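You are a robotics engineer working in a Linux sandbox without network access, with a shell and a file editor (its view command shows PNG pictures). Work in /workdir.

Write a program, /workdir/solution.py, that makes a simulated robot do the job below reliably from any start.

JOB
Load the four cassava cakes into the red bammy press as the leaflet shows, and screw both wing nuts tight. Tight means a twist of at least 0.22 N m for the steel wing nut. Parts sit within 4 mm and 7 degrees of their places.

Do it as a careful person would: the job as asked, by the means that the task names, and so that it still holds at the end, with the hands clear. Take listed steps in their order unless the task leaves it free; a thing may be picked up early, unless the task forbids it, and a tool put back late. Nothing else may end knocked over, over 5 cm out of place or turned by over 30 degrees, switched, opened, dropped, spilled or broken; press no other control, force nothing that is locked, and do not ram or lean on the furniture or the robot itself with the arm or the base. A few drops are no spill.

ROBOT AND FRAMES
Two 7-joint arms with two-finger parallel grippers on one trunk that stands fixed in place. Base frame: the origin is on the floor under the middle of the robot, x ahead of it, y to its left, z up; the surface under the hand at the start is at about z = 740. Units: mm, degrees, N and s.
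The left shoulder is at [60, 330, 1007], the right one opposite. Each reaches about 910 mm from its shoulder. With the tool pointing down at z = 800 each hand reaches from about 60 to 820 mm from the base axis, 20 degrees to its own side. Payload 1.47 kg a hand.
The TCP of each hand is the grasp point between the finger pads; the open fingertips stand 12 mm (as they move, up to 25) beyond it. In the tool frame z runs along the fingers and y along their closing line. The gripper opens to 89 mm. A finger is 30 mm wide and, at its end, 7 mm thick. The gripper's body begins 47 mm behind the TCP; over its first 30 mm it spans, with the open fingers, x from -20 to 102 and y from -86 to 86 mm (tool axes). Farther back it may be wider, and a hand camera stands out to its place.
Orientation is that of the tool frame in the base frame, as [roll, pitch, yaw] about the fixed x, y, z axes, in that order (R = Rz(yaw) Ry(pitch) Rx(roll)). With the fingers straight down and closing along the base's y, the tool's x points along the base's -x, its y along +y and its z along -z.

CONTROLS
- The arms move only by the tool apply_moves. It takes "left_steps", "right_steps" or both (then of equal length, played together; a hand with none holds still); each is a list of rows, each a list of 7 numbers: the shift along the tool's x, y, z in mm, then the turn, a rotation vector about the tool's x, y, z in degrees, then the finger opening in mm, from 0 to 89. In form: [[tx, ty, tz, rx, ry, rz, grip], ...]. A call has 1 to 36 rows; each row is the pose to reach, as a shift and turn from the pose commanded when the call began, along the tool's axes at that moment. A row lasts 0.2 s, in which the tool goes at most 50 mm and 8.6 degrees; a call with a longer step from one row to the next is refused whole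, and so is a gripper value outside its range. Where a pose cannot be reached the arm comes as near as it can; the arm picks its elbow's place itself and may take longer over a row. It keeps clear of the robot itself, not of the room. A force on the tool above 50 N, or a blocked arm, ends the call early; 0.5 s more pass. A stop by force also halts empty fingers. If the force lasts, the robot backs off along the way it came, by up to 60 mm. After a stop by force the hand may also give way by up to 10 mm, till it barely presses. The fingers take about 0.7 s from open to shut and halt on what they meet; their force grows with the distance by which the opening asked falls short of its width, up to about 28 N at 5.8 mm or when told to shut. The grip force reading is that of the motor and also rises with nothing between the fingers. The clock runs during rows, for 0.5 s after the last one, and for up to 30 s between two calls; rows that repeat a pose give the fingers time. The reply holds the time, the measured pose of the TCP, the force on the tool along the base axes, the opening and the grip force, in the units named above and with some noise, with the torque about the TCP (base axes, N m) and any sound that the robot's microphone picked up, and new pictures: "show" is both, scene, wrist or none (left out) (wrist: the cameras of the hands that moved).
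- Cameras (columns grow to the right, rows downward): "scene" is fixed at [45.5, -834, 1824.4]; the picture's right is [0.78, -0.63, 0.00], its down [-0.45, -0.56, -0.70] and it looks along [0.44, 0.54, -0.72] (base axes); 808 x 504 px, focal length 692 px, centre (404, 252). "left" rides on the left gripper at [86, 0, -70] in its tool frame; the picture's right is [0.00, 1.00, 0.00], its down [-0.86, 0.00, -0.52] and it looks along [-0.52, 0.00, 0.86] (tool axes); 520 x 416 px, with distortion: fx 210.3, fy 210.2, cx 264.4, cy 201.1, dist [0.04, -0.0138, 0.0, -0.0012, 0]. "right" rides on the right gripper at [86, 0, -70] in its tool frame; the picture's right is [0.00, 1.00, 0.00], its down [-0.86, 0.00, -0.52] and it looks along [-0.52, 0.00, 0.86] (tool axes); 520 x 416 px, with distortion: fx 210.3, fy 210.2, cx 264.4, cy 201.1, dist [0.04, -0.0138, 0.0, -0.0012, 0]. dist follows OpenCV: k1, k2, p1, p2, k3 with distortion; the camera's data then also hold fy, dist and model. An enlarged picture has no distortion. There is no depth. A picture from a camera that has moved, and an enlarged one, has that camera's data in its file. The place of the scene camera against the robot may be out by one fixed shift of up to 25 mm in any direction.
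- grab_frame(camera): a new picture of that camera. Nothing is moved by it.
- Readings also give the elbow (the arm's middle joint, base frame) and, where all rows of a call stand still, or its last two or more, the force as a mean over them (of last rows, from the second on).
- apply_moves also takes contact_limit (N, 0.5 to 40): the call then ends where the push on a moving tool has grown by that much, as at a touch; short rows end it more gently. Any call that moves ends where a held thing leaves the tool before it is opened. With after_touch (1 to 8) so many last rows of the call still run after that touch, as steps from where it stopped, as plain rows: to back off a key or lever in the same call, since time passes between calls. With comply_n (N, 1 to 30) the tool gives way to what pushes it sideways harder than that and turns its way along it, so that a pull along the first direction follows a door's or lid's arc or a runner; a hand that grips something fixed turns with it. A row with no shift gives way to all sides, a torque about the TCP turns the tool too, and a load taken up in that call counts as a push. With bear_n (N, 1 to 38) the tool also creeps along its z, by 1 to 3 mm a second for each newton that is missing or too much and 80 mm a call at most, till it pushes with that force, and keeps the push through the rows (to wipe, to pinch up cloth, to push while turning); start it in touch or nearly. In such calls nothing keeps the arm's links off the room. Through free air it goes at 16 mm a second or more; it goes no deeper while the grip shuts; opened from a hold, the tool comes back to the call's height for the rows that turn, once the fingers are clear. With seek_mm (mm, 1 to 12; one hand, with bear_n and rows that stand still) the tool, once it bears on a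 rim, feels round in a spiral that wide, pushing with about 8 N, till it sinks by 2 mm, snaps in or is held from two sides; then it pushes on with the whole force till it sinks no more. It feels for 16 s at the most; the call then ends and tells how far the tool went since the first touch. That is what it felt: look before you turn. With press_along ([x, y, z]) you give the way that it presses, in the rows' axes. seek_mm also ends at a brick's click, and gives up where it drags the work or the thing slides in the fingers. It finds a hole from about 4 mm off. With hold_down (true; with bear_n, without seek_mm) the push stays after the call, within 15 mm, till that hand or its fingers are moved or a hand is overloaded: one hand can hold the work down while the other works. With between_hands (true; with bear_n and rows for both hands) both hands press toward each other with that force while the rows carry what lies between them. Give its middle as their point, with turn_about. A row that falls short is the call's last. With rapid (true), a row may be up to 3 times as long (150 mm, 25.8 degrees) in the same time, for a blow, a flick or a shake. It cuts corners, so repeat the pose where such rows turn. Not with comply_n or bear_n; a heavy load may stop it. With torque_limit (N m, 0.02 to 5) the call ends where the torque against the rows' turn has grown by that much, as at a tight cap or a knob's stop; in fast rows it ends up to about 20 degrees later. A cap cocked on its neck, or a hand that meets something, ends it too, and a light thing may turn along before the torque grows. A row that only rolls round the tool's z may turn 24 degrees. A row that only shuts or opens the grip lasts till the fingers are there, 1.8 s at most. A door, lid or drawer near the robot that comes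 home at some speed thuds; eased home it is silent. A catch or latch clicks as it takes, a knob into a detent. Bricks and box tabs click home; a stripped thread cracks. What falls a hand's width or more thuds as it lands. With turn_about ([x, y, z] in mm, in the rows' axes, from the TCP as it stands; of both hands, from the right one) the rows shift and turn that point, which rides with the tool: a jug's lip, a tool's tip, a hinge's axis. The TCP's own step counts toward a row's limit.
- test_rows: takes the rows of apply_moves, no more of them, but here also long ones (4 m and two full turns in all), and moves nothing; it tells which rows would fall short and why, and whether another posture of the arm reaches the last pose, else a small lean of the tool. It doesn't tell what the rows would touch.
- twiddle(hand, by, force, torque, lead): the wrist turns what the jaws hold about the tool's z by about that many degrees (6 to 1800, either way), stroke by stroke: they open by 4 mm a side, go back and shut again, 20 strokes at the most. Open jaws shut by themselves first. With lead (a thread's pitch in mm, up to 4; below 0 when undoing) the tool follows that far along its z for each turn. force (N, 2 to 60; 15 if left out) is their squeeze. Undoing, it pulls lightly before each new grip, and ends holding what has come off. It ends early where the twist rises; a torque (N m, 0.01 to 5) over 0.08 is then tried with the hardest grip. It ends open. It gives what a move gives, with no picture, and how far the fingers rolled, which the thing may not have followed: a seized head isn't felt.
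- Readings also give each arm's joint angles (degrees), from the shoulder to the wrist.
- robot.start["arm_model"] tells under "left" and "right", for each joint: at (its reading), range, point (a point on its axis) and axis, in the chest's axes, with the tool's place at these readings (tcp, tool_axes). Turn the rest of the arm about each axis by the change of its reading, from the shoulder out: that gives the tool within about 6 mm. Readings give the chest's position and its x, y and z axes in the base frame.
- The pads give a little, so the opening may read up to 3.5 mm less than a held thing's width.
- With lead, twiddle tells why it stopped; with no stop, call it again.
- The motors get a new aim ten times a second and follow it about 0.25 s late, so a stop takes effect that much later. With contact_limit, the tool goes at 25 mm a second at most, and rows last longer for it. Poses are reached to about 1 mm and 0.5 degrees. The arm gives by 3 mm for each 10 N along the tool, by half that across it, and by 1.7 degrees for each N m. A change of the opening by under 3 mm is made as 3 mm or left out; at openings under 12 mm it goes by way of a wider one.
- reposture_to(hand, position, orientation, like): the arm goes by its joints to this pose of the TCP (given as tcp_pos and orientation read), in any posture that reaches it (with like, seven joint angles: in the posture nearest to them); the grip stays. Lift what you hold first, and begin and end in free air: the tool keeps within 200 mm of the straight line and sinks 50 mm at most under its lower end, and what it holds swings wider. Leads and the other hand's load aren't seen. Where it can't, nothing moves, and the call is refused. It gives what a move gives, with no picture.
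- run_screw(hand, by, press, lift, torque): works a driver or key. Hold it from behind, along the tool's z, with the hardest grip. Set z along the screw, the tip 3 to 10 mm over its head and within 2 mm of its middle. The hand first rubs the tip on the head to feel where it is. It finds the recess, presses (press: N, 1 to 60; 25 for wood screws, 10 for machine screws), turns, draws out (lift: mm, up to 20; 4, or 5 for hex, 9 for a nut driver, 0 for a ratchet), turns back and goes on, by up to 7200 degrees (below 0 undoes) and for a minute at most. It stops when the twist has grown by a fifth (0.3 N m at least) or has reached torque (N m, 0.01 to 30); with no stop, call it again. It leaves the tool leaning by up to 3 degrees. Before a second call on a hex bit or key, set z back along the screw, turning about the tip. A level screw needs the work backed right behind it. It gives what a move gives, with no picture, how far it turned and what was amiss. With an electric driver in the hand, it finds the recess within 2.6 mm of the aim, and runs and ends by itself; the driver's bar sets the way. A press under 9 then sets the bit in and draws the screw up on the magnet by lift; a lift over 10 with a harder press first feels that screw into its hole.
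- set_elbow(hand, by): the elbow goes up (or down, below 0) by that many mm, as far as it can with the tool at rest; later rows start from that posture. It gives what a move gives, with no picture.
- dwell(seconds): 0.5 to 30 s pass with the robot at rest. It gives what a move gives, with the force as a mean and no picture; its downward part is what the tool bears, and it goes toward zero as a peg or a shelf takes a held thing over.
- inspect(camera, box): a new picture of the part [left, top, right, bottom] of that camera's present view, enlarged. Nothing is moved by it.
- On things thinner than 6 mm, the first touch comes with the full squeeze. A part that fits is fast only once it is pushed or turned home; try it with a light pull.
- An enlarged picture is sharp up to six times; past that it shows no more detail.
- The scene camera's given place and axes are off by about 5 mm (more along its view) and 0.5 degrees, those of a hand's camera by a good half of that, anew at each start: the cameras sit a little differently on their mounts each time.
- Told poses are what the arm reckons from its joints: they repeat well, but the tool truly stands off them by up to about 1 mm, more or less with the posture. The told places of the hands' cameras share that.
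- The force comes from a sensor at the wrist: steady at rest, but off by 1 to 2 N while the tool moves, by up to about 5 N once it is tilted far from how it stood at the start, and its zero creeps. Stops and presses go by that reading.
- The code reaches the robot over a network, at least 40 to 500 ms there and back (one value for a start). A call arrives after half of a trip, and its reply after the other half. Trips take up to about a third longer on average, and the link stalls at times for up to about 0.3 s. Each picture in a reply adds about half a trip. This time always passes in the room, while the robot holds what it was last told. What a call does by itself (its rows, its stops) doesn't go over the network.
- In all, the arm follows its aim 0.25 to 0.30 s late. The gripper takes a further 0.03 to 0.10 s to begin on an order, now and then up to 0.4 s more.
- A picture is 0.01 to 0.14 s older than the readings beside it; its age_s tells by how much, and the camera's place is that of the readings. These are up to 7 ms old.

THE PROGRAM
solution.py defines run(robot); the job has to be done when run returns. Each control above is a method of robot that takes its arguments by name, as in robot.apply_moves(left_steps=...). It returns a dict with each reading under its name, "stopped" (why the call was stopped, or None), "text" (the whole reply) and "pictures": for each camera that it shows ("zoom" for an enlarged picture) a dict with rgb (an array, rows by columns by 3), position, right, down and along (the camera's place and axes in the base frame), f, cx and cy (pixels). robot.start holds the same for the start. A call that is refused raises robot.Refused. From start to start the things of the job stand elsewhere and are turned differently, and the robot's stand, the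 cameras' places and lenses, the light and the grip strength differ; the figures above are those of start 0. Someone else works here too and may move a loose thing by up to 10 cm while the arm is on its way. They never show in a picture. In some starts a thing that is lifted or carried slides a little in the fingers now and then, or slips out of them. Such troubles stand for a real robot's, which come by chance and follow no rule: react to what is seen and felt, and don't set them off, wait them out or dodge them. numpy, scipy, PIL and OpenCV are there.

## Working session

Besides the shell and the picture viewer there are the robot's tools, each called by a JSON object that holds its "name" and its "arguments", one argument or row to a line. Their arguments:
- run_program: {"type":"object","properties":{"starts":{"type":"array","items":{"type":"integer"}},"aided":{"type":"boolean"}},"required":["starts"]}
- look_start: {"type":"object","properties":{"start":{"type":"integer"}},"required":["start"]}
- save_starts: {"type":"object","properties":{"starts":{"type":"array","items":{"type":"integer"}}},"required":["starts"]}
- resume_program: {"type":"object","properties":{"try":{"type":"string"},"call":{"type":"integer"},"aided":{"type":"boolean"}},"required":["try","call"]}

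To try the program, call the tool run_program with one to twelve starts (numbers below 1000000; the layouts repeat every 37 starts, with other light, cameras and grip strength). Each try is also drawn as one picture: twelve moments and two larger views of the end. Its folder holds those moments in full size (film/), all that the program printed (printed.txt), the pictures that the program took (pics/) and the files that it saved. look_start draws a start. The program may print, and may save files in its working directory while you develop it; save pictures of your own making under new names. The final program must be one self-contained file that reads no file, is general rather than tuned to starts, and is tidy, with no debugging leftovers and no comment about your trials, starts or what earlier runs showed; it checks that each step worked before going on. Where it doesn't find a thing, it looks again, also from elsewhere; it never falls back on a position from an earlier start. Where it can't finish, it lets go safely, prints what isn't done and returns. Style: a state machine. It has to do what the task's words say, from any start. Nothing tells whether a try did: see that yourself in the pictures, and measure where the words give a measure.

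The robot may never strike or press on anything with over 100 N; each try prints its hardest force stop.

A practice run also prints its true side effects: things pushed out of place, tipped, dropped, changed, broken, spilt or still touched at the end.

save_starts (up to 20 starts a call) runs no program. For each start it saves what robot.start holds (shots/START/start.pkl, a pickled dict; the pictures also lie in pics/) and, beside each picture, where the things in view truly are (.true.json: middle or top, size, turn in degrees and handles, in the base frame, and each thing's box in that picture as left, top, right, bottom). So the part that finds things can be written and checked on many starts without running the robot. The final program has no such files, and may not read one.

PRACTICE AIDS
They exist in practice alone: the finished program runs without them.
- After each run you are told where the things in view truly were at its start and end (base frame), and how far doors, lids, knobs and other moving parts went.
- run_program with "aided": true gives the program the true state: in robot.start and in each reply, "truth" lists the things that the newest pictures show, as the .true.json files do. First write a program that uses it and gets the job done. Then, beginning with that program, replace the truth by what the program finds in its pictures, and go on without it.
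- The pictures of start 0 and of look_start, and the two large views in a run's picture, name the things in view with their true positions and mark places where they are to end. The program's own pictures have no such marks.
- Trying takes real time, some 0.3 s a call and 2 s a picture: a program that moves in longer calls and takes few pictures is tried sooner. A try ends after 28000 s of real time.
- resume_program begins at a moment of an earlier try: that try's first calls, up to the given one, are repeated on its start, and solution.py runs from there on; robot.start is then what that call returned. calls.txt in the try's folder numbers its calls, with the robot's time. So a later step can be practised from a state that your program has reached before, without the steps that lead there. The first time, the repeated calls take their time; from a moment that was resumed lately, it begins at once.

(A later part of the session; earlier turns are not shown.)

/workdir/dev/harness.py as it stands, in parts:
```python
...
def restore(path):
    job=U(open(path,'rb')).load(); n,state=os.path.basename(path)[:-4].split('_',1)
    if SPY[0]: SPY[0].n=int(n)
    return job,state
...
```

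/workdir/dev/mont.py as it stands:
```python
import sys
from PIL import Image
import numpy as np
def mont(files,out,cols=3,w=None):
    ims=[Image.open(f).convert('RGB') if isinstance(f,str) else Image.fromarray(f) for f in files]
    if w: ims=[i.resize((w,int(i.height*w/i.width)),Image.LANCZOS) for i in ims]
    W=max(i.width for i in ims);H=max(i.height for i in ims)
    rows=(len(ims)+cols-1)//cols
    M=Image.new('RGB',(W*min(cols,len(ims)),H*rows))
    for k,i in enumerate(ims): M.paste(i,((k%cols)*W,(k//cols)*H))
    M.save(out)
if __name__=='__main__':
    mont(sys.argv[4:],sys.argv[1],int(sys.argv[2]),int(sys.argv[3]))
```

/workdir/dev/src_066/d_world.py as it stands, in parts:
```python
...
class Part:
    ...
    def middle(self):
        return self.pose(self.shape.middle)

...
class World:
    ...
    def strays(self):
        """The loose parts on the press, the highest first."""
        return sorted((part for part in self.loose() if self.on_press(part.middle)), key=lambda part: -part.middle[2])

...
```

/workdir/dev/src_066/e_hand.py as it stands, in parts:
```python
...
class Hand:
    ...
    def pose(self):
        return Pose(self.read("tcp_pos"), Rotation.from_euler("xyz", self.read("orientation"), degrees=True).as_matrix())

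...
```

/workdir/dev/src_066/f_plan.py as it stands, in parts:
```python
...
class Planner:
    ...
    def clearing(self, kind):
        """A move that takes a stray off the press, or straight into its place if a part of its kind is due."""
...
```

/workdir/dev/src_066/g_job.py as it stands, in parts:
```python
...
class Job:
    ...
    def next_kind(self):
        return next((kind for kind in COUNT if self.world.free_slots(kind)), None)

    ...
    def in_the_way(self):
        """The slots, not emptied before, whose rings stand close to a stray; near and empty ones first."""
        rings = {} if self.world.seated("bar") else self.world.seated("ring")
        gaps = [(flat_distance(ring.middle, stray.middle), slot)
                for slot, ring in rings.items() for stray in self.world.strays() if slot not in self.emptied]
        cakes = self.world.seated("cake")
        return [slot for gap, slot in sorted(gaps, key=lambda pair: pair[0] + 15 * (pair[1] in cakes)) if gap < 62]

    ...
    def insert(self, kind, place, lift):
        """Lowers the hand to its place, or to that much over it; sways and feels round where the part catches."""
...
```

```bash
cd /workdir; cat src/f_plan.py
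```

```text
# ---------------------------------------------------------------- planning

# Of an upright part: the height of the grip on it, the least height of the fingertips, its width.
HOLD = {"ring": (24, 10, 51), "cake": (17, 9, 42), "plunger": (31, 17, 22), "bar": (11, 2, 34), "nut": (16.5, 4, 39.5)}
# Of a part on its side: the cost of each grip, the same three measures, and the steepest tilt of the tool.
LYING_HOLDS = {"ring": [(0, 18, 12, 51, 45)], "cake": [(0, 11, 9, 42, 45)],
               "plunger": [(0, 33, 2, 22, 20), (10, 5.5, 12, 43, 45)]}
# How low the fingertips may go when a part is set in.
FINGER_FLOOR = {"ring": 769.0, "cake": 798.0, "plunger": 798.0, "bar": 823.0, "nut": 842.0}
TILTS = (0, 5, -5, 10, -10, 20, -20, 30, -30, 38, -38, 45, -45)
ALL_ROUND = np.arange(0.0, 360.0, 10.0)
HOVER = 70.0
# Grips on a lying nut: the closing line's angle to the wings, and its cost.
NUT_HOLDS = [(0, 0), (90, 60)] + [(side * angle, cost) for side in (1, -1)
                                  for angle, cost in ((17, 30), (33, 25), (48, 90), (62, 110), (76, 110))]
LAST_RESORT = 300

# How the tool may lean when it puts a part down: forward or back, and to the side.
LEANINGS = np.array(list(product(np.arange(-58.0, 48, 5), (0, 8, -8, 16, -16, 24, -24))))
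LEANING_AXES = turn(LEANINGS[:, 1:] * (1, 0, 0)) @ tool_axes(0.0, LEANINGS[:, 0])

Hold = namedtuple("Hold", "cost point across width lowest steepest shifts tilt_cost", defaults=[(0, 8, -8), 0.5])
Grip = namedtuple("Grip", "cost tool width")
Goal = namedtuple("Goal", "cost pose turns slot")
Stances = namedtuple("Stances", "costs positions axes twists")
Move = namedtuple("Move", "cost hand part width opening pick place slot")


def grip_pose(point, yaw, tilt, lowest, width):
    """The tool pose whose pads close on the point with their lowest corner at this height."""
    R = tool_axes(yaw, float(tilt))
    sine, cosine, height = abs(R[2, 0]), -R[2, 2], point[2] - lowest
    behind = max(min(5, 0.65 * height, height / (sine + cosine)), (height - PAD_HALF * sine) / cosine)
    aside = PAD_HALF - (height - behind * cosine) / sine if tilt else 0.0
    return Pose(point + (behind - fingertip(width)) * R[:, 2] + aside * np.sign(R[2, 0]) * R[:, 0], R)


def lowest_finger(tool, width):
    return tool([(x * PAD_HALF, y * (width / 2 + 9), fingertip(width)) for x in (1, -1) for y in (1, -1)])[:, 2].min()


def is_round(kind, pose):
    """Whether the part looks the same from all sides."""
    return kind not in ("nut", "bar") and pose.lean < 12


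def holds(kind, pose):
    """Where the fingers can close on a part that lies at this pose."""
    if pose.lean < 25:
        height, lowest, width = HOLD[kind]
        if kind == "bar":
            return [Hold(x / 4, (side * x, 0, height), (0, -side, 0), width, lowest, 40, (0,))
                    for x in (30, 50, 70) for side in (1, -1)]
        across = (1, 0, 0) if kind == "nut" or is_round(kind, pose) else np.cross(UP, pose.R[2])
        found = [Hold(0, (0, 0, height), across, width, lowest, 45)]
        if kind == "nut":
            found += [Hold(20 + abs(angle), (0, 0, 8), toward(90.0 + angle), 18, 2, 30) for angle in (0, 15, -15)]
        return found
    return nut_holds(pose) if kind == "nut" else lying_holds(kind, pose)


def lying_holds(kind, pose):
    """Where the fingers can close on a round part that lies on its side: across it, more or less deeply, or on its faces."""
    found, foot = [], pose(SHAPES[kind].corners)[:, 2].min()
    for cost, height, lowest, width, steepest in LYING_HOLDS[kind]:
        point = np.array([0.0, 0.0, height])
        level = pose(point)[2] - foot
        found += [Hold(cost + extra, point, np.cross(UP, pose.R[2]), width, low, steepest)
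                  for extra, low in ((0, min(lowest, level - 6)), (25, level - 6), (70, level - 0.3))]
    if kind != "plunger" and 60 < pose.lean < 120:
        found.append(Hold(50, point + 6 * pose.R[2], UP, 2 * height, level + 3, 20 if kind == "cake" else 45))
    return found


def roll_of(pose):
    """To which side a lying nut has rolled onto a wing; 0 if its wings are level."""
    return int(np.sign(pose.R[2, 0]) * (abs(pose.R[2, 0]) > 0.19))


def nut_holds(pose):
    """Where the fingers can close on a nut that lies on its side, by their angle to its wings."""
    found, corners = [], SHAPES["nut"].corners * (1, 0, 1)
    foot, rolled = pose(SHAPES["nut"].corners)[:, 2].min(), roll_of(pose)
    for angle, cost in NUT_HOLDS:
        # A wing tip that lies on the table gives a finger no hold; the slanted edge under it does.
        cost += LAST_RESORT * (rolled != 0 and angle not in (-33 * rolled, 90))
        across = turn([0, angle, 0])[:, 0]
        span = corners @ across
        ends = np.array([corners[np.abs(span - end) < 0.3].mean(0) for end in (span.min(), span.max())])
        heights = pose(ends)[:, 2] - foot
        low = heights.min() < 7
        point = ends.mean(0) - pose.R[2] * (heights.mean() - max(4.2, heights.min()))
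        found.append(Hold(cost, point, across, np.ptp(span), 0.2 if low else 1.5, 45,
                          (0, 5, -5) if abs(angle) < 45 else (0,), 2.5 if low else 0.9))
    return found


def grips(kind, pose):
    """Ways to hold a part, the cheapest first."""
    found, foot = [], pose(SHAPES[kind].corners)[:, 2].min()
    ways = (-90,) if kind == "bar" or is_round(kind, pose) else (-90, 90)
    for hold, way, tilt in product(holds(kind, pose), ways, TILTS):
        if abs(tilt) <= hold.steepest:
            yaw, cost = heading(pose.R @ hold.across) + way, hold.tilt_cost * abs(tilt)
            tool = grip_pose(pose(hold.point), yaw, tilt, foot + hold.lowest, hold.width)
            for shift in hold.shifts if abs(tilt) <= 10 else (0,):
                found.append(Grip(hold.cost + cost + 0.3 * shift ** 2,
                                  pose.inverse() @ tool.shifted(shift * toward(yaw)), hold.width))
    return sorted((grip for grip in found if kind != "bar" or sees_hole(pose @ grip.tool, pose)), key=lambda grip: grip.cost)


def sees_hole(tool, bar):
    """Whether the hand's camera sees the bar out to beyond its nearer hole."""
    end = bar((np.sign(bar.local(tool.p)[0]) * (STUDS[1] + 14), 0, 18))
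    there = (tool @ Pose(CAMERA_PLACE, CAMERA_AXES)).local(end)
    return there[2] > 0 and there[1] / there[2] * CAMERA_FOCAL + CAMERA_CENTRE[1] > 15


class Planner:
    """Chooses the hand, the grip and the goal for the next part."""

    def __init__(self, world, hands):
        self.world, self.hands = world, hands
        self.spoilt, self.known = [], {}

    def stances(self, hand, tool, pivot, turns, opening, without=None):
        """The tool pose turned round a pivot: what each turn costs (inf if it cannot be), and the poses."""
        key = (hand.name, np.r_[tool.p, pivot, 100 * tool.R.ravel(), len(turns), opening].round().tobytes())
            positions, axes = pivot + about_z(turns) @ (tool.p - pivot), about_z(turns) @ tool.R
            above = np.maximum(positions + 50 * UP, np.minimum(positions + 105 * UP, positions * (1, 1, 0) + 925 * UP))
            slack = np.minimum(hand.slack(positions, axes), hand.slack(above, axes))
            costs = np.where(slack > 0, 0.4 * np.maximum(0, 25 - slack), np.inf)
            reached = np.flatnonzero(slack > 0)
            if len(reached):
                stroke = 8 if without is not None and without.propped else 0
                around, above = hand.gaps(positions[reached], axes[reached], opening, without, stroke=stroke)
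                costs[reached] += np.sqrt((np.maximum(0, 8 - around) ** 2).sum(1))
                costs[reached[(around.min(1) < 1.2) | (above.min(1) < 0.5)]] = np.inf
            for pose in self.spoilt:
                costs += 40 * ((flat_norm(positions - pose.p) < 25) & (angle_between(axes[..., 0], pose.R[:, 0]) < 28))
            self.known[key] = Stances(costs, positions, axes, hand.twist_of(positions, axes))

    def best_move(self, part, pose, goals):
        """The cheapest move of a part that lies at this pose to one of goals(grip)."""
        best = None
        turns = ALL_ROUND if is_round(part.kind, pose) else np.zeros(1)
        key = np.r_[pose.p, pose.R.ravel()].tobytes()
            self.known[key] = grips(part.kind, pose)
        for grip in self.known[key]:
            if best and grip.cost + 15 > best.cost:
                break
            targets = goals(grip)
            for hand in self.hands if targets else ():
                for gap, cost in ((7, 0), (4, 15)):
                    picks = self.stances(hand, pose @ grip.tool, pose.p, turns, grip.width + 2 * gap, part)
                    if np.isfinite(picks.costs).any():
                        break
                else:
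                    continue
                starts = grip.cost + cost + picks.costs + 0.02 * np.abs(picks.twists - hand.twist)
                for goal in targets:
                    places = self.stances(hand, goal.pose @ grip.tool, goal.pose.p, goal.turns, grip.width + 8, part)
                    totals = (starts[:, None] + goal.cost + places.costs
                              + 0.05 * np.abs(picks.twists[:, None] - places.twists))
                    i, j = np.unravel_index(totals.argmin(), totals.shape)
                    if totals[i, j] < (best.cost if best else np.inf):
                        best = Move(totals[i, j], hand, part, grip.width, grip.width + 2 * gap,
                                    Pose(picks.positions[i], picks.axes[i]),
                                    Pose(places.positions[j], places.axes[j]), goal.slot)
        return best

    def slot_goal(self, kind, slot, grip):
        pose = self.world.slot_pose(kind, slot)
        lift = max(0.0, FINGER_FLOOR[kind] - lowest_finger(pose @ grip.tool, grip.width))
        steep = angle_between(grip.tool.axis, -UP) > 31 and kind != "bar"
        return Goal(np.inf if steep else 0, pose.raised(lift), np.array([0.0, 180.0]) if kind == "bar" else ALL_ROUND, slot)

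    def table_goal(self, part, R, spot, grip, turns=ALL_ROUND, cost=0.0):
        pose = part.shape.resting(R, spot, self.world.floor(spot))
        lift = max(0.0, self.world.floor(spot) + 1.5 - lowest_finger(pose @ grip.tool, grip.width))
        return Goal(cost + 3 * lift, pose.raised(lift), turns, None)

    def spots(self, part, near):
        """Open places on the table, the best first."""
        grid = disc(480, 30) + self.world.press.p + 12 * UP
        grid = grid[self.world.on_table(grid, 70) & (grid[:, 0] > 340) & (grid[:, 0] < self.world.press.p[0] + 120)]
        room = self.world.distance(grid, 110, part)
        reach = np.min([flat_norm(grid - hand.shoulder) for hand in self.hands], axis=0)
        costs = (0.4 * (110 - room) + 0.03 * (flat_norm(grid - near) + flat_norm(grid - self.world.press.p))
                 + 0.1 * np.maximum(0, np.abs(reach - 500) - 80))
        chosen = []
        for index in np.argsort(costs):
            if room[index] > part.shape.size + 12 and all(flat_distance(grid[index], s) > 70 for _, s in chosen):
                chosen.append((costs[index], grid[index]))
        return chosen[:20]

    def standing_goals(self, part, grip, spots):
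        """Ways to put a part down so nearly upright that it settles on its foot."""
        axes = LEANING_AXES @ grip.tool.R.T
        rests = angle_between(axes[..., 2], UP)
        costs = 0.8 * rests + 2 * np.maximum(0, rests - 28) + 0.5 * np.abs(LEANINGS[:, 1])
        return [self.table_goal(part, axes[index], spot, grip, cost=cost + costs[index])
                for index in costs.argsort()[:4] if rests[index] < 37 for cost, spot in spots]

    def onward(self, part, pose, spots):
        """The move that sets an upright part in, or that stands a fallen one up."""
        def goals(grip):
            if pose.lean < 25:
                return [self.slot_goal(part.kind, slot, grip) for slot in self.world.free_slots(part.kind)]
            return self.standing_goals(part, grip, spots)

        return self.best_move(part, pose, goals)

    def replan(self, move, held, to_slot):
        """A new goal for a part that has shifted in the fingers or would not go in; at worst, where it was taken."""
        self.known = {}
        hand, part, grip = move.hand, move.part, Grip(0, held.inverse(), move.width)
        pose = hand.pose @ held
        spots = self.spots(part, pose.p)[:6]
        choices = ([self.slot_goal(part.kind, move.slot, grip)] if to_slot else [],
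                   self.standing_goals(part, grip, spots),
                   [self.table_goal(part, pose.R, spot, grip, cost=cost) for cost, spot in spots],
                   [self.table_goal(part, part.pose.R, part.middle, grip, np.zeros(1))])
        for goals in choices:
            moves = []
            for goal in goals:
                places = self.stances(hand, goal.pose @ grip.tool, goal.pose.p, goal.turns, move.width + 8)
                costs = places.costs + goal.cost + 0.1 * np.abs(places.twists - hand.twist)
                place = Pose(places.positions[costs.argmin()], places.axes[costs.argmin()])
                moves.append(move._replace(cost=costs.min(), place=place, slot=goal.slot))
            if any(np.isfinite(option.cost) for option in moves):
                return min(moves, key=lambda option: option.cost)
        return move._replace(place=move.pick, slot=None)

    def upright_stance(self, tool, turns, opening, without=None):
        """The hand that best takes this tool pose, turned round its own axis, and the turned pose."""
        self.known, options = {}, []
        for hand in self.hands:
            costs, positions, axes, twists = self.stances(hand, tool, tool.p, turns, opening, without)
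            costs = costs + 0.1 * np.abs(twists - 180 - 30 * hand.side) + 0.02 * flat_distance(tool.p, hand.pose.p)
            options.append((costs.min(), hand, Pose(positions[costs.argmin()], axes[costs.argmin()])))
        cost, hand, pose = min(options, key=lambda option: option[0])
        if not np.isfinite(cost):
            raise Trouble("neither hand can stand upright there")
        return hand, pose

    def detour(self, part):
        """A move to another place on the table from which the part can go on."""
        fallback, attitudes = None, [part.pose.R]
        if part.kind == "nut" and not part.upright and not roll_of(part.pose):
            # On its hub alone a nut rolls away; tipped onto both wings it lies still.
            attitudes.insert(0, turn([np.copysign(FALLEN["nut"][-1][0], part.pose.R[2, 1]), 0, 0]))
        spots = [spot for _, spot in self.spots(part, part.middle)
                 if not part.upright or flat_distance(spot, part.middle) > 40]
        for attitude, spot in product(attitudes, spots[:20 if part.upright else 4]):
            moves = []
            for angle in [0.0] if part.upright else np.arange(0.0, 360.0, 30.0):
                R, turns = about_z(angle) @ attitude, ALL_ROUND if part.upright else np.zeros(1)
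                move = self.best_move(part, part.pose, lambda grip: [self.table_goal(part, R, spot, grip, turns)])
                lying = move and part.shape.resting(move.place.R @ move.pick.R.T @ part.pose.R, spot)
                after = move and self.onward(part, lying, [(0, spot)])
                fallback = fallback or move
                if after:
                    moves.append(move._replace(cost=move.cost + 0.3 * after.cost))
            if moves:
                return min(moves, key=lambda move: move.cost)
        return fallback

    def roundabout(self, part):
        """A move over the table for a part that cannot go straight into the press."""
        move = None if part.upright else self.onward(part, part.pose, self.spots(part, part.middle)[:5])
        if move and move.cost < LAST_RESORT:
            return move
        return min(filter(None, (move, self.detour(part))), key=lambda move: move.cost, default=None)

    def before_bar(self, bar):
        """A move that brings out a nut which is much harder to get at once the bar is on its studs."""
        for nut in self.world.loose("nut"):
            lying, bar.pose, self.known = bar.pose, self.world.slot_pose("bar", 0), {}
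            later = self.onward(nut, nut.pose, self.spots(nut, nut.middle)[:5]) or self.detour(nut)
            bar.pose, self.known = lying, {}
            now = self.roundabout(nut)
            if now and (later is None or now.cost < later.cost - 50):
                return now
        return None

    def clearing(self, kind):
        """A move that takes a stray off the press, or straight into its place if a part of its kind is due."""
        self.known, strays = {}, self.world.strays()
        for stray in strays:
            move = len(strays) == 1 and stray.kind == kind and self.direct(strays) or self.roundabout(stray)
            if move:
                return move
        return None

    def plan(self, kind):
        """The next move that brings a part of this kind nearer to its place."""
        self.known, parts = {}, self.world.loose(kind)
        move = parts and (kind == "bar" and self.before_bar(parts[0]) or self.direct(parts))
        for way, part in product((self.roundabout, self.make_room), parts):
            move = move or way(part)
        return move or None

    def direct(self, parts):
        """The cheapest move straight into the press, of those that share the slots out best."""
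        kind = parts[0].kind
        moves = [[self.best_move(part, part.pose, lambda grip: [self.slot_goal(kind, slot, grip)])
                  if part.upright and slot in self.world.open_slots(kind, part) else None
                  for slot in self.world.free_slots(kind)] for part in parts]
        costs = np.array([[move.cost if move else 500 for move in row] for row in moves])
        chosen = [moves[i][j] for i, j in zip(*linear_sum_assignment(costs)) if moves[i][j]]
        return min(chosen, key=lambda move: move.cost + 0.02 * flat_distance(move.pick.p, move.hand.pose.p), default=None)

    def make_room(self, part):
        """A move that takes a neighbour away from a part that no grip fits."""
        def gap(other):
            return part.shape.distance(part.pose.local(other.middle[None]), 999)[0] - other.shape.size

        for other in sorted((other for other in self.world.loose() if other is not part), key=gap)[:4]:
            if other.kind != "bar" and gap(other) < 60:
                far = [spot for _, spot in self.spots(other, other.middle)
                       if flat_distance(spot, part.middle) > part.shape.size + 120]
                move = self.best_move(other, other.pose, lambda grip: [
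                    self.table_goal(other, other.pose.R, spot, grip) for spot in far[:5]])
                if move:
                    return move
        return None
```

```bash
cd /workdir; cat src/d_world.py
```

```text
# ---------------------------------------------------------------- what stands on the table

COUNT = {"ring": 4, "cake": 4, "plunger": 4, "bar": 1, "nut": 2}
# In the press: the height of a part's foot, and of the rim that it has to pass.
FOOT = {"ring": PLATE_TOP, "cake": PLATE_TOP, "plunger": 782.0, "bar": 822.0, "nut": 846.6}
RIM = {"ring": RIM_TOP, "cake": 796.0, "plunger": 796.0, "bar": STUD_TOP, "nut": STUD_TOP}
BAR_TOP = FOOT["bar"] + 18
# How a part can lie when it has fallen over: the lean of its axis, and its roll about that axis.
FALLEN = {"ring": ((90, 0),), "cake": ((90, 0),), "plunger": ((90, 0), (111, 0)),
          "nut": ((90, 0), (90, 19), (90, -19), (122, 0))}
GOOD_FIT, FAIR_FIT = 0.55, 0.48
# A part counts as being in its slot only if its outline fits so well, with so many of its points in view.
SEATED_FIT = {"ring": 0.6, "cake": 0.82, "plunger": 0.65, "bar": FAIR_FIT, "nut": 0.6}
LEAST_OUTLINE = {"ring": 130, "cake": 25, "plunger": 90, "bar": 100, "nut": 100}

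# How yellow a cake and a plunger are: the logarithm of green over blue.
TINT = {"cake": (0.085, 0.27), "plunger": (0.27, 0.9)}

Patch = namedtuple("Patch", "at size area pixels")

CELL = 3.0
MAP = np.stack(np.meshgrid(np.arange(150, 1080, CELL), np.arange(-990, 690, CELL), 0.0, indexing="ij"), -1)[:, :, 0]


def top_view(views, test, z):
    """A map of the level z: the share of views whose colour there passes the test (NaN: unseen)."""
    votes, seen = np.zeros(MAP.shape[:2]), np.zeros(MAP.shape[:2])
    for view in views:
        pixels = view.project(MAP + z * UP)
        inside = view.contains(pixels)
        votes += inside * test(*np.moveaxis(view.sample(view.field("colour"), pixels), -1, 0))
        seen += inside
    return np.where(seen > 0, votes / np.maximum(seen, 1), np.nan)


def best_rectangle(image, half_length, half_width, angles, allowed=True):
    """The pose of the rectangle that best fits a patch of a map, its middle where allowed, and how well it does."""
    image = np.nan_to_num(image, nan=0.3).astype(np.float32)
    reach = int((np.hypot(half_length, half_width) + 20) / CELL)
    line = np.arange(-reach, reach + 1) * CELL
    grid = np.stack(np.meshgrid(line, line, 0.0, indexing="ij"), -1)[:, :, 0]

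    def match(angle):
        outside = (np.abs(grid @ about_z(angle))[..., :2] - (half_length, half_width)).max(-1)
        inner = np.clip(0.5 - outside / CELL, 0, 1) * (outside > -20)
        band = np.clip(0.5 + outside / CELL, 0, 1) * (outside < 14)
        scores = cv2.filter2D(image, -1, (inner / inner.sum() - band / band.sum()).astype(np.float32)) * allowed
        return scores.max(), angle, np.unravel_index(scores.argmax(), scores.shape)

    rough = max(match(angle) for angle in angles)[1]
    score, angle, cell = max(match(angle) for angle in rough + np.arange(-2.5, 2.6, 0.5))
    return Pose(MAP[cell] + TABLE * UP, about_z(angle)), score


def drain_holes(view, press):
    """The drain holes that a picture shows: their places on the press and their pixels."""
    red, scale = cv2.GaussianBlur(view.rgb[..., 0], (0, 0), 0.6), view.scale(press.p)
    darkness = (1 - red / (cv2.medianBlur(red, 2 * int(5 * scale) + 1) + 1.0)).astype(np.float32)
    spots = np.minimum(cv2.GaussianBlur(darkness, (0, 0), 0.6 * scale), 0.25)
    shifts, places, pixels = disc(13, 0.6), [], []
    for seat in SEATS:
        holes = toward(np.arange(0.0, 360, 60)) * DRAIN_RADIUS + (seat, 0, PLATE_TOP - TABLE)
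        shift = shifts[view.sample(spots, view.project(press(holes) + shifts[:, None])).sum(1).argmax()]
        found = []
        for hole in holes:
            pixel, reach = view.project(press(hole) + shift), int(3.6 * view.scale(press(hole))) + 1
            if view.contains(pixel, reach + 1):
                u, v = pixel.round().astype(int) - reach
                patch = darkness[v:v + 2 * reach + 1, u:u + 2 * reach + 1]
                weights = np.clip(patch / max(patch.max(), 1e-3) - 0.35, 0, 0.4)
                if patch.max() > 0.2 and weights.sum() - weights[1:-1, 1:-1].sum() < 0.1:
                    found.append((hole, np.tensordot(np.indices(patch.shape)[::-1], weights, 2) / weights.sum() + (u, v)))
        if len(found) >= 4:
            places += [hole for hole, _ in found]
            pixels += [pixel for _, pixel in found]
    return np.array(places), np.array(pixels)


def looks_like(view, kind, pose):
    """Whether the picture has the colour of this kind of part where it would be, or the bar's holes."""
    covered = view.cover(SHAPES[kind].solids, pose)
    for shape, place in view.screens:
        covered &= ~view.cover(shape.solids, place)
    if not covered.any():
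        return False
    if kind == "bar":
        return view.fit(SHAPES["bar holes"], pose, (1, 1, 0.01, 0.01, 0.01, 0.01)).quality > 0.25
    if kind == "cake" and np.median(view.field("colour")[covered]) < 0.95:
        return False
    red, _, blue = np.median(view.field("soft")[covered], axis=0) + 4
    low, high = {"plunger": (1.35, 9), "cake": (0.85, 1.6), "nut": (0.6, 1.45)}.get(kind, (0, 99))
    return low < red / blue < high


def foreign(view, bed, scale):
    """Mask of what lies on the red press or the brown bar and is not of its colour."""
    red, green, blue = np.moveaxis(np.log(view.field("colour")), -1, 0)
    kernel = np.ones((int(5 * scale) + 1,) * 2, np.uint8)
    bed = cv2.erode(bed.astype(np.uint8), kernel) > 0
    if not bed.any():
        return bed
    pale = red - green < 0.35 * np.median((red - green)[bed])
    yellow = green - blue > np.median((green - blue)[bed]) + 0.25
    return cv2.morphologyEx((bed & (pale | yellow)).astype(np.uint8), cv2.MORPH_OPEN, kernel[::2, ::2]) > 0


def without_lines(view, mask):
    """The mask of edges without the long straight ones, such as those of shadows."""
    blur = 12 * np.clip(view.scale(view.lift(view.limits / 2, TABLE)), 1, 4)
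    weights = np.dstack([unit(view.field("grain")) * mask[..., None], mask]).astype(np.float32)
    weights = cv2.GaussianBlur(weights, (0, 0), blur)
    return mask & (flat_norm(weights) < 0.8 * weights[..., 2])


def attitudes(kind):
    """Axes that cover all the ways in which a small part can lie."""
    step = 22.5 if kind == "nut" else 15.0
    return [about_z(a) @ turn([lean, 0, 0]) @ about_z(spin)
            for lean in np.arange(0, 91 if kind in ("ring", "cake") else 181, step)
            for a in (np.arange(0, 360, step) if lean % 180 else [0])
            for spin in ([0] if kind != "nut" else (0, 60, 120) if lean % 180 else range(0, 180, 20))]


def hull(pixels):
    return cv2.convexHull(pixels.astype(np.float32))


def overlap(a, b):
    """How well two convex polygons agree, from 0 to 1."""
    shared = cv2.intersectConvexConvex(a, b)[0]
    return shared / (cv2.contourArea(a) + cv2.contourArea(b) - shared + 1e-6)


def stood_up(pose):
    """The pose turned upright about its foot, the shortest way."""
    return pose.turned(turn(unit(np.cross(pose.axis, UP)) * pose.lean), pose.p)


class Part:
    """A ring, cake, plunger, bar or nut; slot is its place in the press once it sits there."""

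    def __init__(self, kind, pose, sharpness=0.0, slot=None, propped=False):
        self.kind, self.shape, self.pose = kind, SHAPES[kind], pose
        self.sharpness, self.slot, self.propped, self.last_view = sharpness, slot, propped, None

    @property
    def middle(self):
        return self.pose(self.shape.middle)

    @property
    def upright(self):
        return self.pose.lean < 25


class World:
    """The press, the tray, the leaflet and the parts, as the pictures have shown them."""

    def __init__(self):
        self.fixtures, self.parts = {}, []

    @property
    def press(self):
        return self.fixtures["press"]

    def loose(self, kind=None):
        return [part for part in self.parts if part.slot is None and kind in (None, part.kind)]

    def seated(self, kind):
        return {part.slot: part for part in self.parts if part.kind == kind and part.slot is not None}

    def free_slots(self, kind):
        return [slot for slot in range(COUNT[kind]) if slot not in self.seated(kind)]

    def on_press(self, point):
        return (np.abs(self.press.local(point)[:2]) < PLATE_HALF).all()

    def strays(self):
        """The loose parts on the press, the highest first."""
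        return sorted((part for part in self.loose() if self.on_press(part.middle)), key=lambda part: -part.middle[2])

    def open_slots(self, kind, without=None):
        """The free slots on which no part has fallen."""
        return [slot for slot in self.free_slots(kind)
                if all(flat_distance(part.middle, self.slot_pose(kind, slot).p) > part.shape.size + 25
                       for part in self.strays() if part is not without)]

    def missing(self):
        return [kind for kind, count in COUNT.items() if sum(p.kind == kind for p in self.parts) < count]

    def bodies(self, without=None):
        return ([(SHAPES[name], pose) for name, pose in self.fixtures.items()]
                + [(part.shape, part.pose) for part in self.parts if part is not without])

    def screens(self, point, without=None, but=()):
        """What may hide things near this point."""
        return [(shape, pose) for shape, pose in self.bodies(without)
                if shape not in but and flat_distance(pose(shape.middle), point) < shape.size + 90]

    def floor(self, point):
        tray = self.fixtures.get("tray")
        return TRAY_FLOOR if tray and np.abs(tray.local(point)[:2]).max() < TRAY_HALF else TABLE

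    def distance(self, points, limit, without=None):
        """Distance of each point from the nearest thing over the table, up to the limit."""
        flat = points.reshape(-1, 3)
        result = np.full(len(flat), float(limit))
        low = np.flatnonzero(flat[:, 2] < STUD_TOP + 30 + limit)
        for shape, pose in self.bodies(without):
            corners = pose(shape.corners)
            near = low if corners[:, 2].max() < STUD_TOP + 30 else np.arange(len(flat))
            for axis in (1, 0, 2):
                values = flat[near, axis]
                near = near[(values > corners[:, axis].min() - limit) & (values < corners[:, axis].max() + limit)]
            if len(near):
                result[near] = np.minimum(result[near], shape.distance(pose.local(flat[near]), limit))
        return result.reshape(points.shape[:-1])

    def support(self, shape, pose, without=None):
        """How far a thing at this pose is from all that could bear it; below 0 it would stick in something."""
        corners = pose(shape.corners)
        gaps = [corners[:, 2].min() - TABLE]
        for body, place in self.bodies(without):
            body, points = SHAPES["plate"] if body is SHAPES["press"] else body, place.local(corners)
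            hollow = body.bore - flat_norm(points) if body.bore else -np.inf
            gaps.append(np.maximum(body.distance(points, 30), hollow).min())
        return min(gaps)

    def sunk(self, pose):
        """Whether a cake at this pose is down in a seated ring, where no finger can take it."""
        middle = pose(SHAPES["cake"].middle)
        return middle[2] < RIM["cake"] + 2 and any(
            flat_distance(middle, ring.middle) < 10 for ring in self.seated("ring").values())

    def refined(self, views, name, pose):
        """The pose of a large thing by its edges, in the view that shows most of them."""
        fits = [view.locate(SHAPES[name], [pose], 6, screens=self.screens(pose.p, but=[SHAPES[name]]))
                for view in views if len(view.visible(SHAPES[name], pose)[0]) > 30]
        fits = [fit for fit in fits if fit.quality > GOOD_FIT and fit.pose.gap(pose)[0] < 10]
        return max(fits, key=lambda fit: fit.quality * fit.count).pose if fits else pose

    def find_fixtures(self, views):
        """Finds the press, the tray and the leaflet by colour and size."""
        if "press" not in self.fixtures:
            red = top_view(views, lambda r, g, b: r > 1.5 * np.maximum(g, b), PLATE_TOP - 2)
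            pose, score = best_rectangle(red, *PLATE_HALF, np.arange(0, 180, 4.0))
            if score < 0.5:
                return
            self.fixtures["press"] = self.refined(views, "press", pose)

        blue = top_view(views, lambda r, g, b: b > 1.5 * r, TRAY_TOP - 3)
        pose, score = best_rectangle(blue, TRAY_HALF, TRAY_HALF, np.arange(0, 90, 4.0), self.on_table(MAP, 40))
        if score > 0.4:
            self.fixtures["tray"] = self.refined(views, "tray", pose)

        white = top_view(views, lambda r, g, b: np.minimum(r, b) > 1.3, TABLE)
        pose, score = best_rectangle(white, LEAFLET_WIDTH / 2, 7, np.arange(-150, -30, 4.0), self.on_table(MAP, 40))
        if score > 0.3:
            self.fixtures["leaflet"] = self.refined(views, "leaflet", pose @ Pose([0, -7, 0]))

    def find_bar(self, views):
        """Finds the bar, while it is loose, by colour and size."""
        if self.seated("bar"):
            return
        self.parts = [part for part in self.parts if part.kind != "bar"]
        brown = top_view(views, lambda r, g, b: r > 1.12 * g, TABLE + 15)
        brown[(np.abs(self.press.local(MAP)[..., :2]) < np.add(PLATE_HALF, 6)).all(-1)] = 0
        pose, score = best_rectangle(brown, 172, 18, np.arange(0, 180, 4.0), self.on_table(MAP, 10))
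        if score > 0.5:
            self.parts.append(Part("bar", self.refined(views, "bar", pose)))

    def on_table(self, points, margin=0.0):
        return (np.abs(points - self.press.p)[..., :2] < WORKPLACE - margin).all(-1)

    def slot_pose(self, kind, slot):
        ring = self.seated("ring").get(slot) if kind in ("cake", "plunger") else None
        place = ring.pose.p if ring else self.press(({"bar": (0,), "nut": STUDS}.get(kind, SEATS)[slot], 0, 0))
        return Pose([place[0], place[1], FOOT[kind]], self.press.R)

    def sight_ring(self, view, slot, screens):
        """Measures a seated ring anew, since each camera has small errors of its own; False if it is not there."""
        ring = self.seated("ring").get(slot)
        if ring is None:
            return False
        screens = screens + [(part.shape, part.pose) for part in self.parts if part.slot is not None and part is not ring]
        fit = view.locate(ring.shape, [ring.pose], 5, (3, 3, 0.8, 0.01, 0.01, 0.01), screens)
        note("target", round(fit.quality, 2), fit.count, fit.pose.p - ring.pose.p)  #dev
        draw(view, ring.shape, fit.pose, screens, True)  #dev
        if fit.quality > GOOD_FIT:
            ring.pose = Pose([*fit.pose.p[:2], FOOT["ring"]])
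        return fit.quality > GOOD_FIT or fit.count < 100

    def in_slot(self, view, kind, slot):
        """The part of this kind, if the view shows one sitting squarely in this slot."""
        if kind in ("cake", "plunger"):
            self.sight_ring(view, slot, [(SHAPES[kind], self.slot_pose(kind, slot))])
        shape, seat = SHAPES["cake top" if kind == "cake" else kind], self.slot_pose(kind, slot)
        screens = [(part.shape, part.pose) for part in self.parts if part.slot is not None and part.kind != kind]
        poses = [seat @ Pose(np.zeros(3), about_z(angle)) for angle in (range(0, 180, 4) if kind == "nut" else [0])]
        lean = 5 if kind == "nut" else 0.4 if kind == "bar" else 1
        play = {"cake": 2.5, "plunger": 2.5, "nut": 6.0}.get(kind, 4.5)
        fit = view.locate(shape, poses, play, (1.5, 1.5, 1.5, lean, lean, 10 if kind == "nut" else 0.5), screens)
        note("in slot", kind, slot, round(fit.quality, 2), fit.count, fit.pose.p - seat.p, "lean", round(fit.pose.lean, 1))  #dev
        draw(view, shape, fit.pose, screens)  #dev
        square = (flat_distance(fit.pose.p, seat.p) < play + 1 and abs(fit.pose.p[2] - seat.p[2]) < 4
                  and fit.pose.lean < 3 + 2 * lean)
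        clear = fit.quality > SEATED_FIT[kind] and fit.count > LEAST_OUTLINE[kind]
        if square and clear and (kind != "cake" or self.filled(view, slot)):
            return Part(kind, Pose([*fit.pose.p[:2], seat.p[2]], stood_up(fit.pose).R), slot=slot)
        return None

    def filled(self, view, slot):
        """Whether something hides the red floor of a seated ring."""
        ring = self.seated("ring")[slot]
        floor = disc(19, 2) + 0.5 * UP
        pixels = view.project(ring.pose(floor[~ring.shape.hides(floor, ring.pose.local(view.eye))]))
        pixels = pixels[view.contains(pixels)]
        if len(pixels) < 20:
            return False
        red, green, _ = view.sample(view.field("colour"), pixels[None])[0].T
        return np.mean(red > 1.25 * green) < 0.3

    def rest_poses(self, kind, at, fallen, turns=None):
        shape, floor = SHAPES[kind], self.floor(at)
        if fallen:
            turns = turns or range(0, 180 if kind in ("ring", "cake") else 360, 15)
            return [shape.resting(about_z(a) @ turn([lean, 0, 0]) @ about_z(roll), at, floor)
                    for lean, roll in FALLEN[kind] for a in turns]
        return [shape.resting(about_z(a), at, floor) for a in (range(0, 180, 6) if kind == "nut" else [0])]

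    def recognise(self, view, kind, poses, radius, freedom=None, without=None):
        """The best fit of a loose part near these poses; its quality is 0 if the colour is wrong."""
        shape = SHAPES[kind]
        if freedom is None and poses[0].lean > 25:
            freedom = (20, 20, 0.5, 4, 4, 20)
        elif freedom is None:
            freedom = ON_THE_FLAT if kind in ("nut", "bar") else SLIDING
        fit = view.locate(shape, poses, radius, freedom, self.screens(poses[0].p, without))
        seen = fit.count > (0.4 if without else 0.6) * len(shape.outline(fit.pose, view.eye)[0])
        return fit if seen and looks_like(view, kind, fit.pose) else fit._replace(quality=0.0)

    def clutter(self, view):
        """Mask of what a picture shows besides the known things."""
        mask = view.field("edge") > max(6.0, 2.6 * view.field("floor"))
        beds = [(SHAPES["press"], self.press)] + [(part.shape, part.pose) for part in self.parts if part.kind == "bar"]
        for shape, pose in beds:
            mask &= ~view.cover(shape.solids, pose, 3.5)
            if self.missing():
                mask |= foreign(view, view.cover(shape.solids[:1], pose), view.scale(pose.p))
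        mask &= ~view.cover(SHAPES["press"].solids[5:], self.press, 3.5)
        for shape, pose in view.screens + self.bodies():
            if all(shape is not bed for bed, _ in beds):
                mask &= ~view.cover(shape.solids[1:] if shape is SHAPES["tray"] else shape.solids, pose, 3.5)
        return mask

    def tinted(self, view, kind):
        """Mask of what has the colour of a cake or a plunger, and is not a known one."""
        red, green, blue = np.moveaxis(np.log(cv2.GaussianBlur(view.field("colour"), (0, 0), 1.0)), -1, 0)
        mask = (np.maximum(TINT[kind][0], red - green) < green - blue) & (green - blue < TINT[kind][1])
        for shape, pose in view.screens + [body for body in self.bodies() if body[0] in (SHAPES[kind], SHAPES["leaflet"])]:
            mask &= ~view.cover(shape.solids, pose, 2)
        kernel = np.ones((int(3 * view.scale(self.press.p)) + 2,) * 2, np.uint8)
        return cv2.morphologyEx(mask.astype(np.uint8), cv2.MORPH_OPEN, kernel) > 0

    def refit(self, view, part):
        """The fit of a known part in this view, also if it has rolled, tipped or settled since."""
        poses = [part.pose]
        if not part.upright and not part.propped:
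            poses += self.rest_poses(part.kind, part.middle, True, [heading(part.pose.axis) + 90])
        fit = self.recognise(view, part.kind, poses, *((4, SLIGHTLY) if part.propped else (10, None)), part)
        for fallen in (False, True) if part.propped or (part.kind == "nut" and fit.quality < 0.7) else ():
            flat = self.recognise(view, part.kind, self.rest_poses(part.kind, part.middle, fallen), 10, None, part)
            if (flat.quality > max(FAIR_FIT, fit.quality - 0.15 * part.propped)
                    and self.support(part.shape, flat.pose, part) > -5):
                fit, part.propped = flat, False
        return fit

    def observe(self, view):
        """Brings the loose parts up to date: those that are there, gone or new in this view."""
        doubted = []
        for part in self.loose():
            inside = view.contains(view.project(part.pose(part.shape.corners)))
            slant = angle_between(view.eye - part.middle, UP)
            if (inside.mean() < 0.45 and not view.contains(view.project(part.middle))
                    or view.scale(part.middle) < 0.6 or slant > 72):
                continue
            fit = self.refit(view, part)
            if fit.quality > (FAIR_FIT if part.propped or part.kind == "nut" else GOOD_FIT):
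                part.last_view = view
                sharpness = view.scale(part.middle) * fit.quality * np.sqrt(fit.count)
                if sharpness > 0.7 * part.sharpness or fit.pose.gap(part.pose)[0] > 2:
                    part.pose, part.sharpness = fit.pose, sharpness
            elif (part.kind != "bar" and inside.all() and slant < 58
                  and fit.count > 0.75 * len(part.shape.outline(fit.pose, view.eye)[0])):
                doubted.append(part)
        self.parts = [part for part in self.parts if part not in doubted]
        self.find_small_things(view)
        clutter = self.clutter(view)
        self.parts += [part for part in doubted
                       if not part.propped and clutter[view.cover(part.shape.solids, part.pose, 1)].mean() > 0.12]

    def patches(self, view, mask):
        """The patches of a mask that could be a part, the largest first."""
        count, labels = cv2.connectedComponents(cv2.dilate(mask.astype(np.uint8), np.ones((7, 7), np.uint8)))
        found = []
        for label in range(1, count):
            pixels = np.nonzero((labels == label) & mask)
            spots = view.lift(np.c_[pixels[::-1]], TABLE + 18)
            at = (spots.min(0) + spots.max(0)) / 2
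            patch = Patch(at, flat_norm(spots - at).max(), len(spots) / view.scale(at) ** 2, pixels)
            if 7 < patch.size < 110 and patch.area > 30 and self.on_table(at):
                found.append(patch)
        return sorted(found, key=lambda patch: -patch.area)

    def suspects(self, view, lost=None):
        """The patches that the known things do not explain; first those with the colour of the lost kind."""
        masks = ([self.tinted(view, lost)] if lost in TINT else []) + [without_lines(view, self.clutter(view))]
        return [patch for mask in masks for patch in self.patches(view, mask)]

    def find_small_things(self, view, lost=None):
        """Tries the outlines of the small parts on each patch; a lost kind need only show faintly."""
        tried = []
        while len(tried) < (4 if lost else 30) and lost in (None, *self.missing()):
            fresh = [patch for patch in self.suspects(view, lost) if all(flat_distance(patch.at, old) > 3 for old in tried)]
            if not fresh:
                return
            tried.append(fresh[0].at)
            part = self.identify(view, fresh[0], lost)
            if part:
                part.last_view = view
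                self.parts.append(part)

    def flat_fit(self, view, patch, kind, fallen):
        """The fit of a part that rests on the table or the tray at this patch; of quality 0 if it cannot be."""
        shape, radius = SHAPES[kind], max(12, patch.size - 8) if kind == "nut" else max(22, patch.size)
        fit = self.recognise(view, kind, self.rest_poses(kind, patch.at, fallen), radius)
        middle = fit.pose(shape.middle)
        possible = self.distance(middle[None], 12)[0] > 4 and self.on_table(middle) and not self.on_press(middle)
        if kind == "nut":
            # Its small outline also fits a piece of a larger thing, so it has to explain the patch.
            possible = (possible and view.contains(view.project(fit.pose(shape.corners))).all()
                        and view.cover(shape.solids, fit.pose, 4)[patch.pixels].mean() > 0.8)
        return fit._replace(quality=fit.quality * possible)

    def identify(self, view, patch, lost):
        """The part that rests flat at this patch, if there is one."""
        rounds = [([("ring", False), ("cake", False), ("plunger", False)], 0.78),
                  ([("nut", False), ("nut", True)], GOOD_FIT),
                  ([(kind, True) for kind in ("ring", "cake", "plunger") if kind in self.missing()], 0.7)]
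        if lost:
            # Close to other things a round part may lean, and then a flat outline also fits it fairly.
            crowded = lost != "nut" and self.distance(patch.at[None], 60)[0] < SHAPES[lost].size
            rounds = [([(lost, False), (lost, True)], 0.7 if crowded else FAIR_FIT)]
        fits = []
        for trials, needed in rounds:
            fits += [(kind, self.flat_fit(view, patch, kind, fallen)) for kind, fallen in trials]
            good = [(kind, fit) for kind, fit in fits if fit.quality > needed]
            if good:
                kind, fit = max(good, key=lambda pair: pair[1].quality ** 4 * pair[1].count)
                return Part(kind, fit.pose, view.scale(patch.at) * fit.quality * np.sqrt(fit.count))
        return None

    def guesses(self, view, kind):
        """Poses in which a lost part may lie on or against something, as far as one view tells."""
        shape, axes, fits = SHAPES[kind], attitudes(kind), []
        tops = [top for under, top in (("ring", RIM["cake"]), ("bar", BAR_TOP)) if self.seated(under)]
        for patch, level in product(self.suspects(view, kind)[:2], (TABLE + 4, PLATE_TOP + 6, *tops)):
            region = hull(np.c_[patch.pixels[::-1]])
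            middle = view.lift((region.min(0) + region.max(0))[0] / 2, level + shape.middle[2] + 2)
            if self.distance(middle[None], 60)[0] < shape.size + 12:
                poses = sorted((Pose(middle - R @ shape.middle, R) for R in axes),
                               key=lambda pose: -overlap(region, hull(view.project(pose(shape.corners)))))
                fits += [self.recognise(view, kind, starts, radius, FREELY)
                         for starts, radius in ((poses[:12], 6), (poses, max(16, patch.size - 10)))]
        return [fit.pose for fit in fits if fit.quality > 0.4]

    def find_propped(self, views, kind):
        """Finds a lost part that lies on or against something, by the pose that best fits all these views."""
        shape, best, needed = SHAPES[kind], None, FAIR_FIT
        for view in views:
            others = [other for other in views if other is not view]
            for guess in self.guesses(view, kind):
                screens, ray = self.screens(guess.p), unit(guess(shape.middle) - view.eye)
                slid = [guess.shifted(step * ray) for step in range(-30, 31, 3)]
                for start in [pose for other in others for pose in other.search(shape, slid, 1, screens, 1)] or [guess]:
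                    pose = view.fit(shape, start, FREELY, screens, reaches=FAR, others=others).pose
                    fits = [each.fit(shape, pose, (0.5, 0.5, 0.5, 1, 1, 1), screens) for each in views]
                    counts = np.array([fit.count for fit in fits])
                    merit = counts @ [fit.quality for fit in fits] / (1 + (counts + 15)[counts > 0].sum())
                    note("propped", kind, [(round(f.quality, 2), f.count) for f in fits if f.count], pose(shape.middle), round(pose.lean), "gap", round(self.support(shape, pose), 1), "merit", round(merit, 2))  #dev
                    if merit > needed and -5 < self.support(shape, pose) < 10 and looks_like(view, kind, pose):
                        best, needed = pose, merit
        if best and kind in ("ring", "cake") and best.lean > 90:
            best = best.turned(turn(180 * best.R[:, 0]), best(shape.middle))
        if best and not (kind == "cake" and self.sunk(best)):
            self.parts.append(Part(kind, best, propped=True))
```

```bash
cd /workdir; cat > tmp_a.py <<'E'
import sys; sys.path.insert(0,'dev')
from lib import *
job,state=harness.restore('runs/068_start8053/st/275_choose.pkl')
w=job.world
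for p in w.parts: print(p.kind,p.slot,p.middle.round(),round(p.pose.lean),p.propped)
print(job.next_kind(), [ (s.kind) for s in w.strays()], job.in_the_way(), job.emptied)
print(job.planner.clearing('ring'))
E
python tmp_a.py 2>&1 | cut -c1-300; grep -n 'missing\|propped' runs/068_start8053/log.txt | sed -n 1,30p | cut -c1-220
```

```text
nut None [750.  72. 749.] 89 False
nut None [ 709. -430.  751.] 0 False
ring 3 [ 594. -113.  778.] 0 False
ring 2 [ 595. -180.  778.] 0 False
ring 1 [ 595. -246.  778.] 0 False
cake 3 [ 593. -115.  771.] 0 False
cake 1 [ 593. -246.  771.] 0 False
cake 2 [ 596. -180.  771.] 0 False
cake 0 [ 592. -312.  771.] 0 False
plunger 1 [ 595. -246.  802.] 0 False
plunger 3 [ 594. -114.  802.] 0 False
plunger 2 [ 595. -180.  802.] 0 False
plunger None [565.  88. 760.] 0 False
bar None [ 455. -238.  749.] 0 False
ring None [ 596. -310.  785.] 14 True
ring ['ring'] [] set()
None
41:[36] # missing [] b[ 455 -237]0 r[682  -8]0 r[626  77]0 r[634 214]0 p[516  43]0 p[ 671 -168]0 r[713 150]0 n[750  72]89 c[ 551 -521]0 c[ 631 -514]0 c[ 638 -593]0 p[ 676 -361]0 c[ 558 -602]0 p[ 663 -272]0 n[ 709 -429]0
419:[254] # propped ring [(0.72, 109), (0.31, 188)] [ 583.02 -276.77  843.32] 65 gap 11.4 merit 0.41
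420:[254] # propped ring [(0.32, 44), (0.08, 48), (0.71, 140)] [ 616.64 -290.66  771.64] 72 gap -9.8 merit 0.42
421:[254] # propped ring [(0.53, 58), (0.11, 62), (0.7, 74)] [ 618.12 -276.17  763.83] 74 gap -9.9 merit 0.38
422:[254] # propped ring [(0.23, 30), (0.67, 196), (0.05, 22)] [ 607.84 -318.49  798.12] 72 gap -10.5 merit 0.48
423:[254] # propped ring [(0.5, 26), (0.41, 155), (0.8, 44)] [ 596.81 -312.86  789.2 ] 26 gap -3.6 merit 0.41
424:[254] # propped ring [(0.26, 19), (0.34, 164), (0.7, 40)] [ 599.98 -312.67  791.14] 30 gap -5.2 merit 0.33
425:[254] # missing ['ring'] n[747  69]89 n[ 709 -430]0 p[565  88]0 b[ 454 -239]0
449:[275] # propped ring [(0.85, 20), (0.67, 33)] [ 625.32 -366.52  737.32] 82 gap -30.5 merit 0.46
450:[275] # propped ring [(0.17, 41), (0.55, 181)] [ 610.69 -295.06  806.22] 76 gap -4.0 merit 0.42
451:[275] # propped ring [(0.97, 60), (0.99, 161)] [ 595.56 -310.38  785.11] 14 gap -1.7 merit 0.86
452:[275] # propped ring [(0.15, 34), (0.58, 178)] [ 611.16 -292.82  804.26] 76 gap -4.7 merit 0.44
453:[275] # propped ring [(0.07, 46), (0.19, 21), (0.59, 178)] [ 604.75 -263.1   830.37] 76 gap -7.7 merit 0.38
454:[275] # propped ring [(0.16, 68), (0.13, 116), (0.69, 187)] [ 600.18 -222.35  849.09] 76 gap 2.1 merit 0.37
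455:[275] # propped ring [(0.13, 70), (0.13, 115), (0.67, 187)] [ 600.26 -223.1   848.75] 76 gap 1.5 merit 0.36
456:[275] # propped ring [(0.31, 49), (0.45, 75)] [ 571.18 -350.31  763.96] 46 gap -9.3 merit 0.32
457:[275] # propped ring [(0.33, 48), (0.44, 77)] [ 571.34 -349.48  764.43] 46 gap -8.1 merit 0.32
458:[275] # propped ring [(0.32, 34), (0.52, 202)] [ 592.92 -324.48  788.02] 38 gap -1.9 merit 0.44
459:[275] # propped ring [(0.69, 126), (0.18, 34)] [ 595.09 -361.17  759.27] 38 gap -10.5 merit 0.49
460:[275] # propped ring [(0.29, 58), (0.45, 187)] [ 584.79 -304.3   824.31] 78 gap 13.6 merit 0.37
461:[275] # missing [] n[750  72]89 n[ 709 -430]0 p[565  88]0 b[ 455 -238]0 r[ 596 -310]14
484:[295] # missing [] n[750  72]89 n[ 709 -430]0 p[565  88]0 r[ 595 -312]14 b[ 454 -238]0
507:[315] # missing [] n[750  72]89 n[ 709 -429]0 p[565  88]0 r[ 594 -312]14 b[ 455 -238]0
534:[339] # missing [] n[747  69]89 n[ 709 -430]0 p[565  88]0 r[ 595 -313]14 b[ 454 -239]0
```

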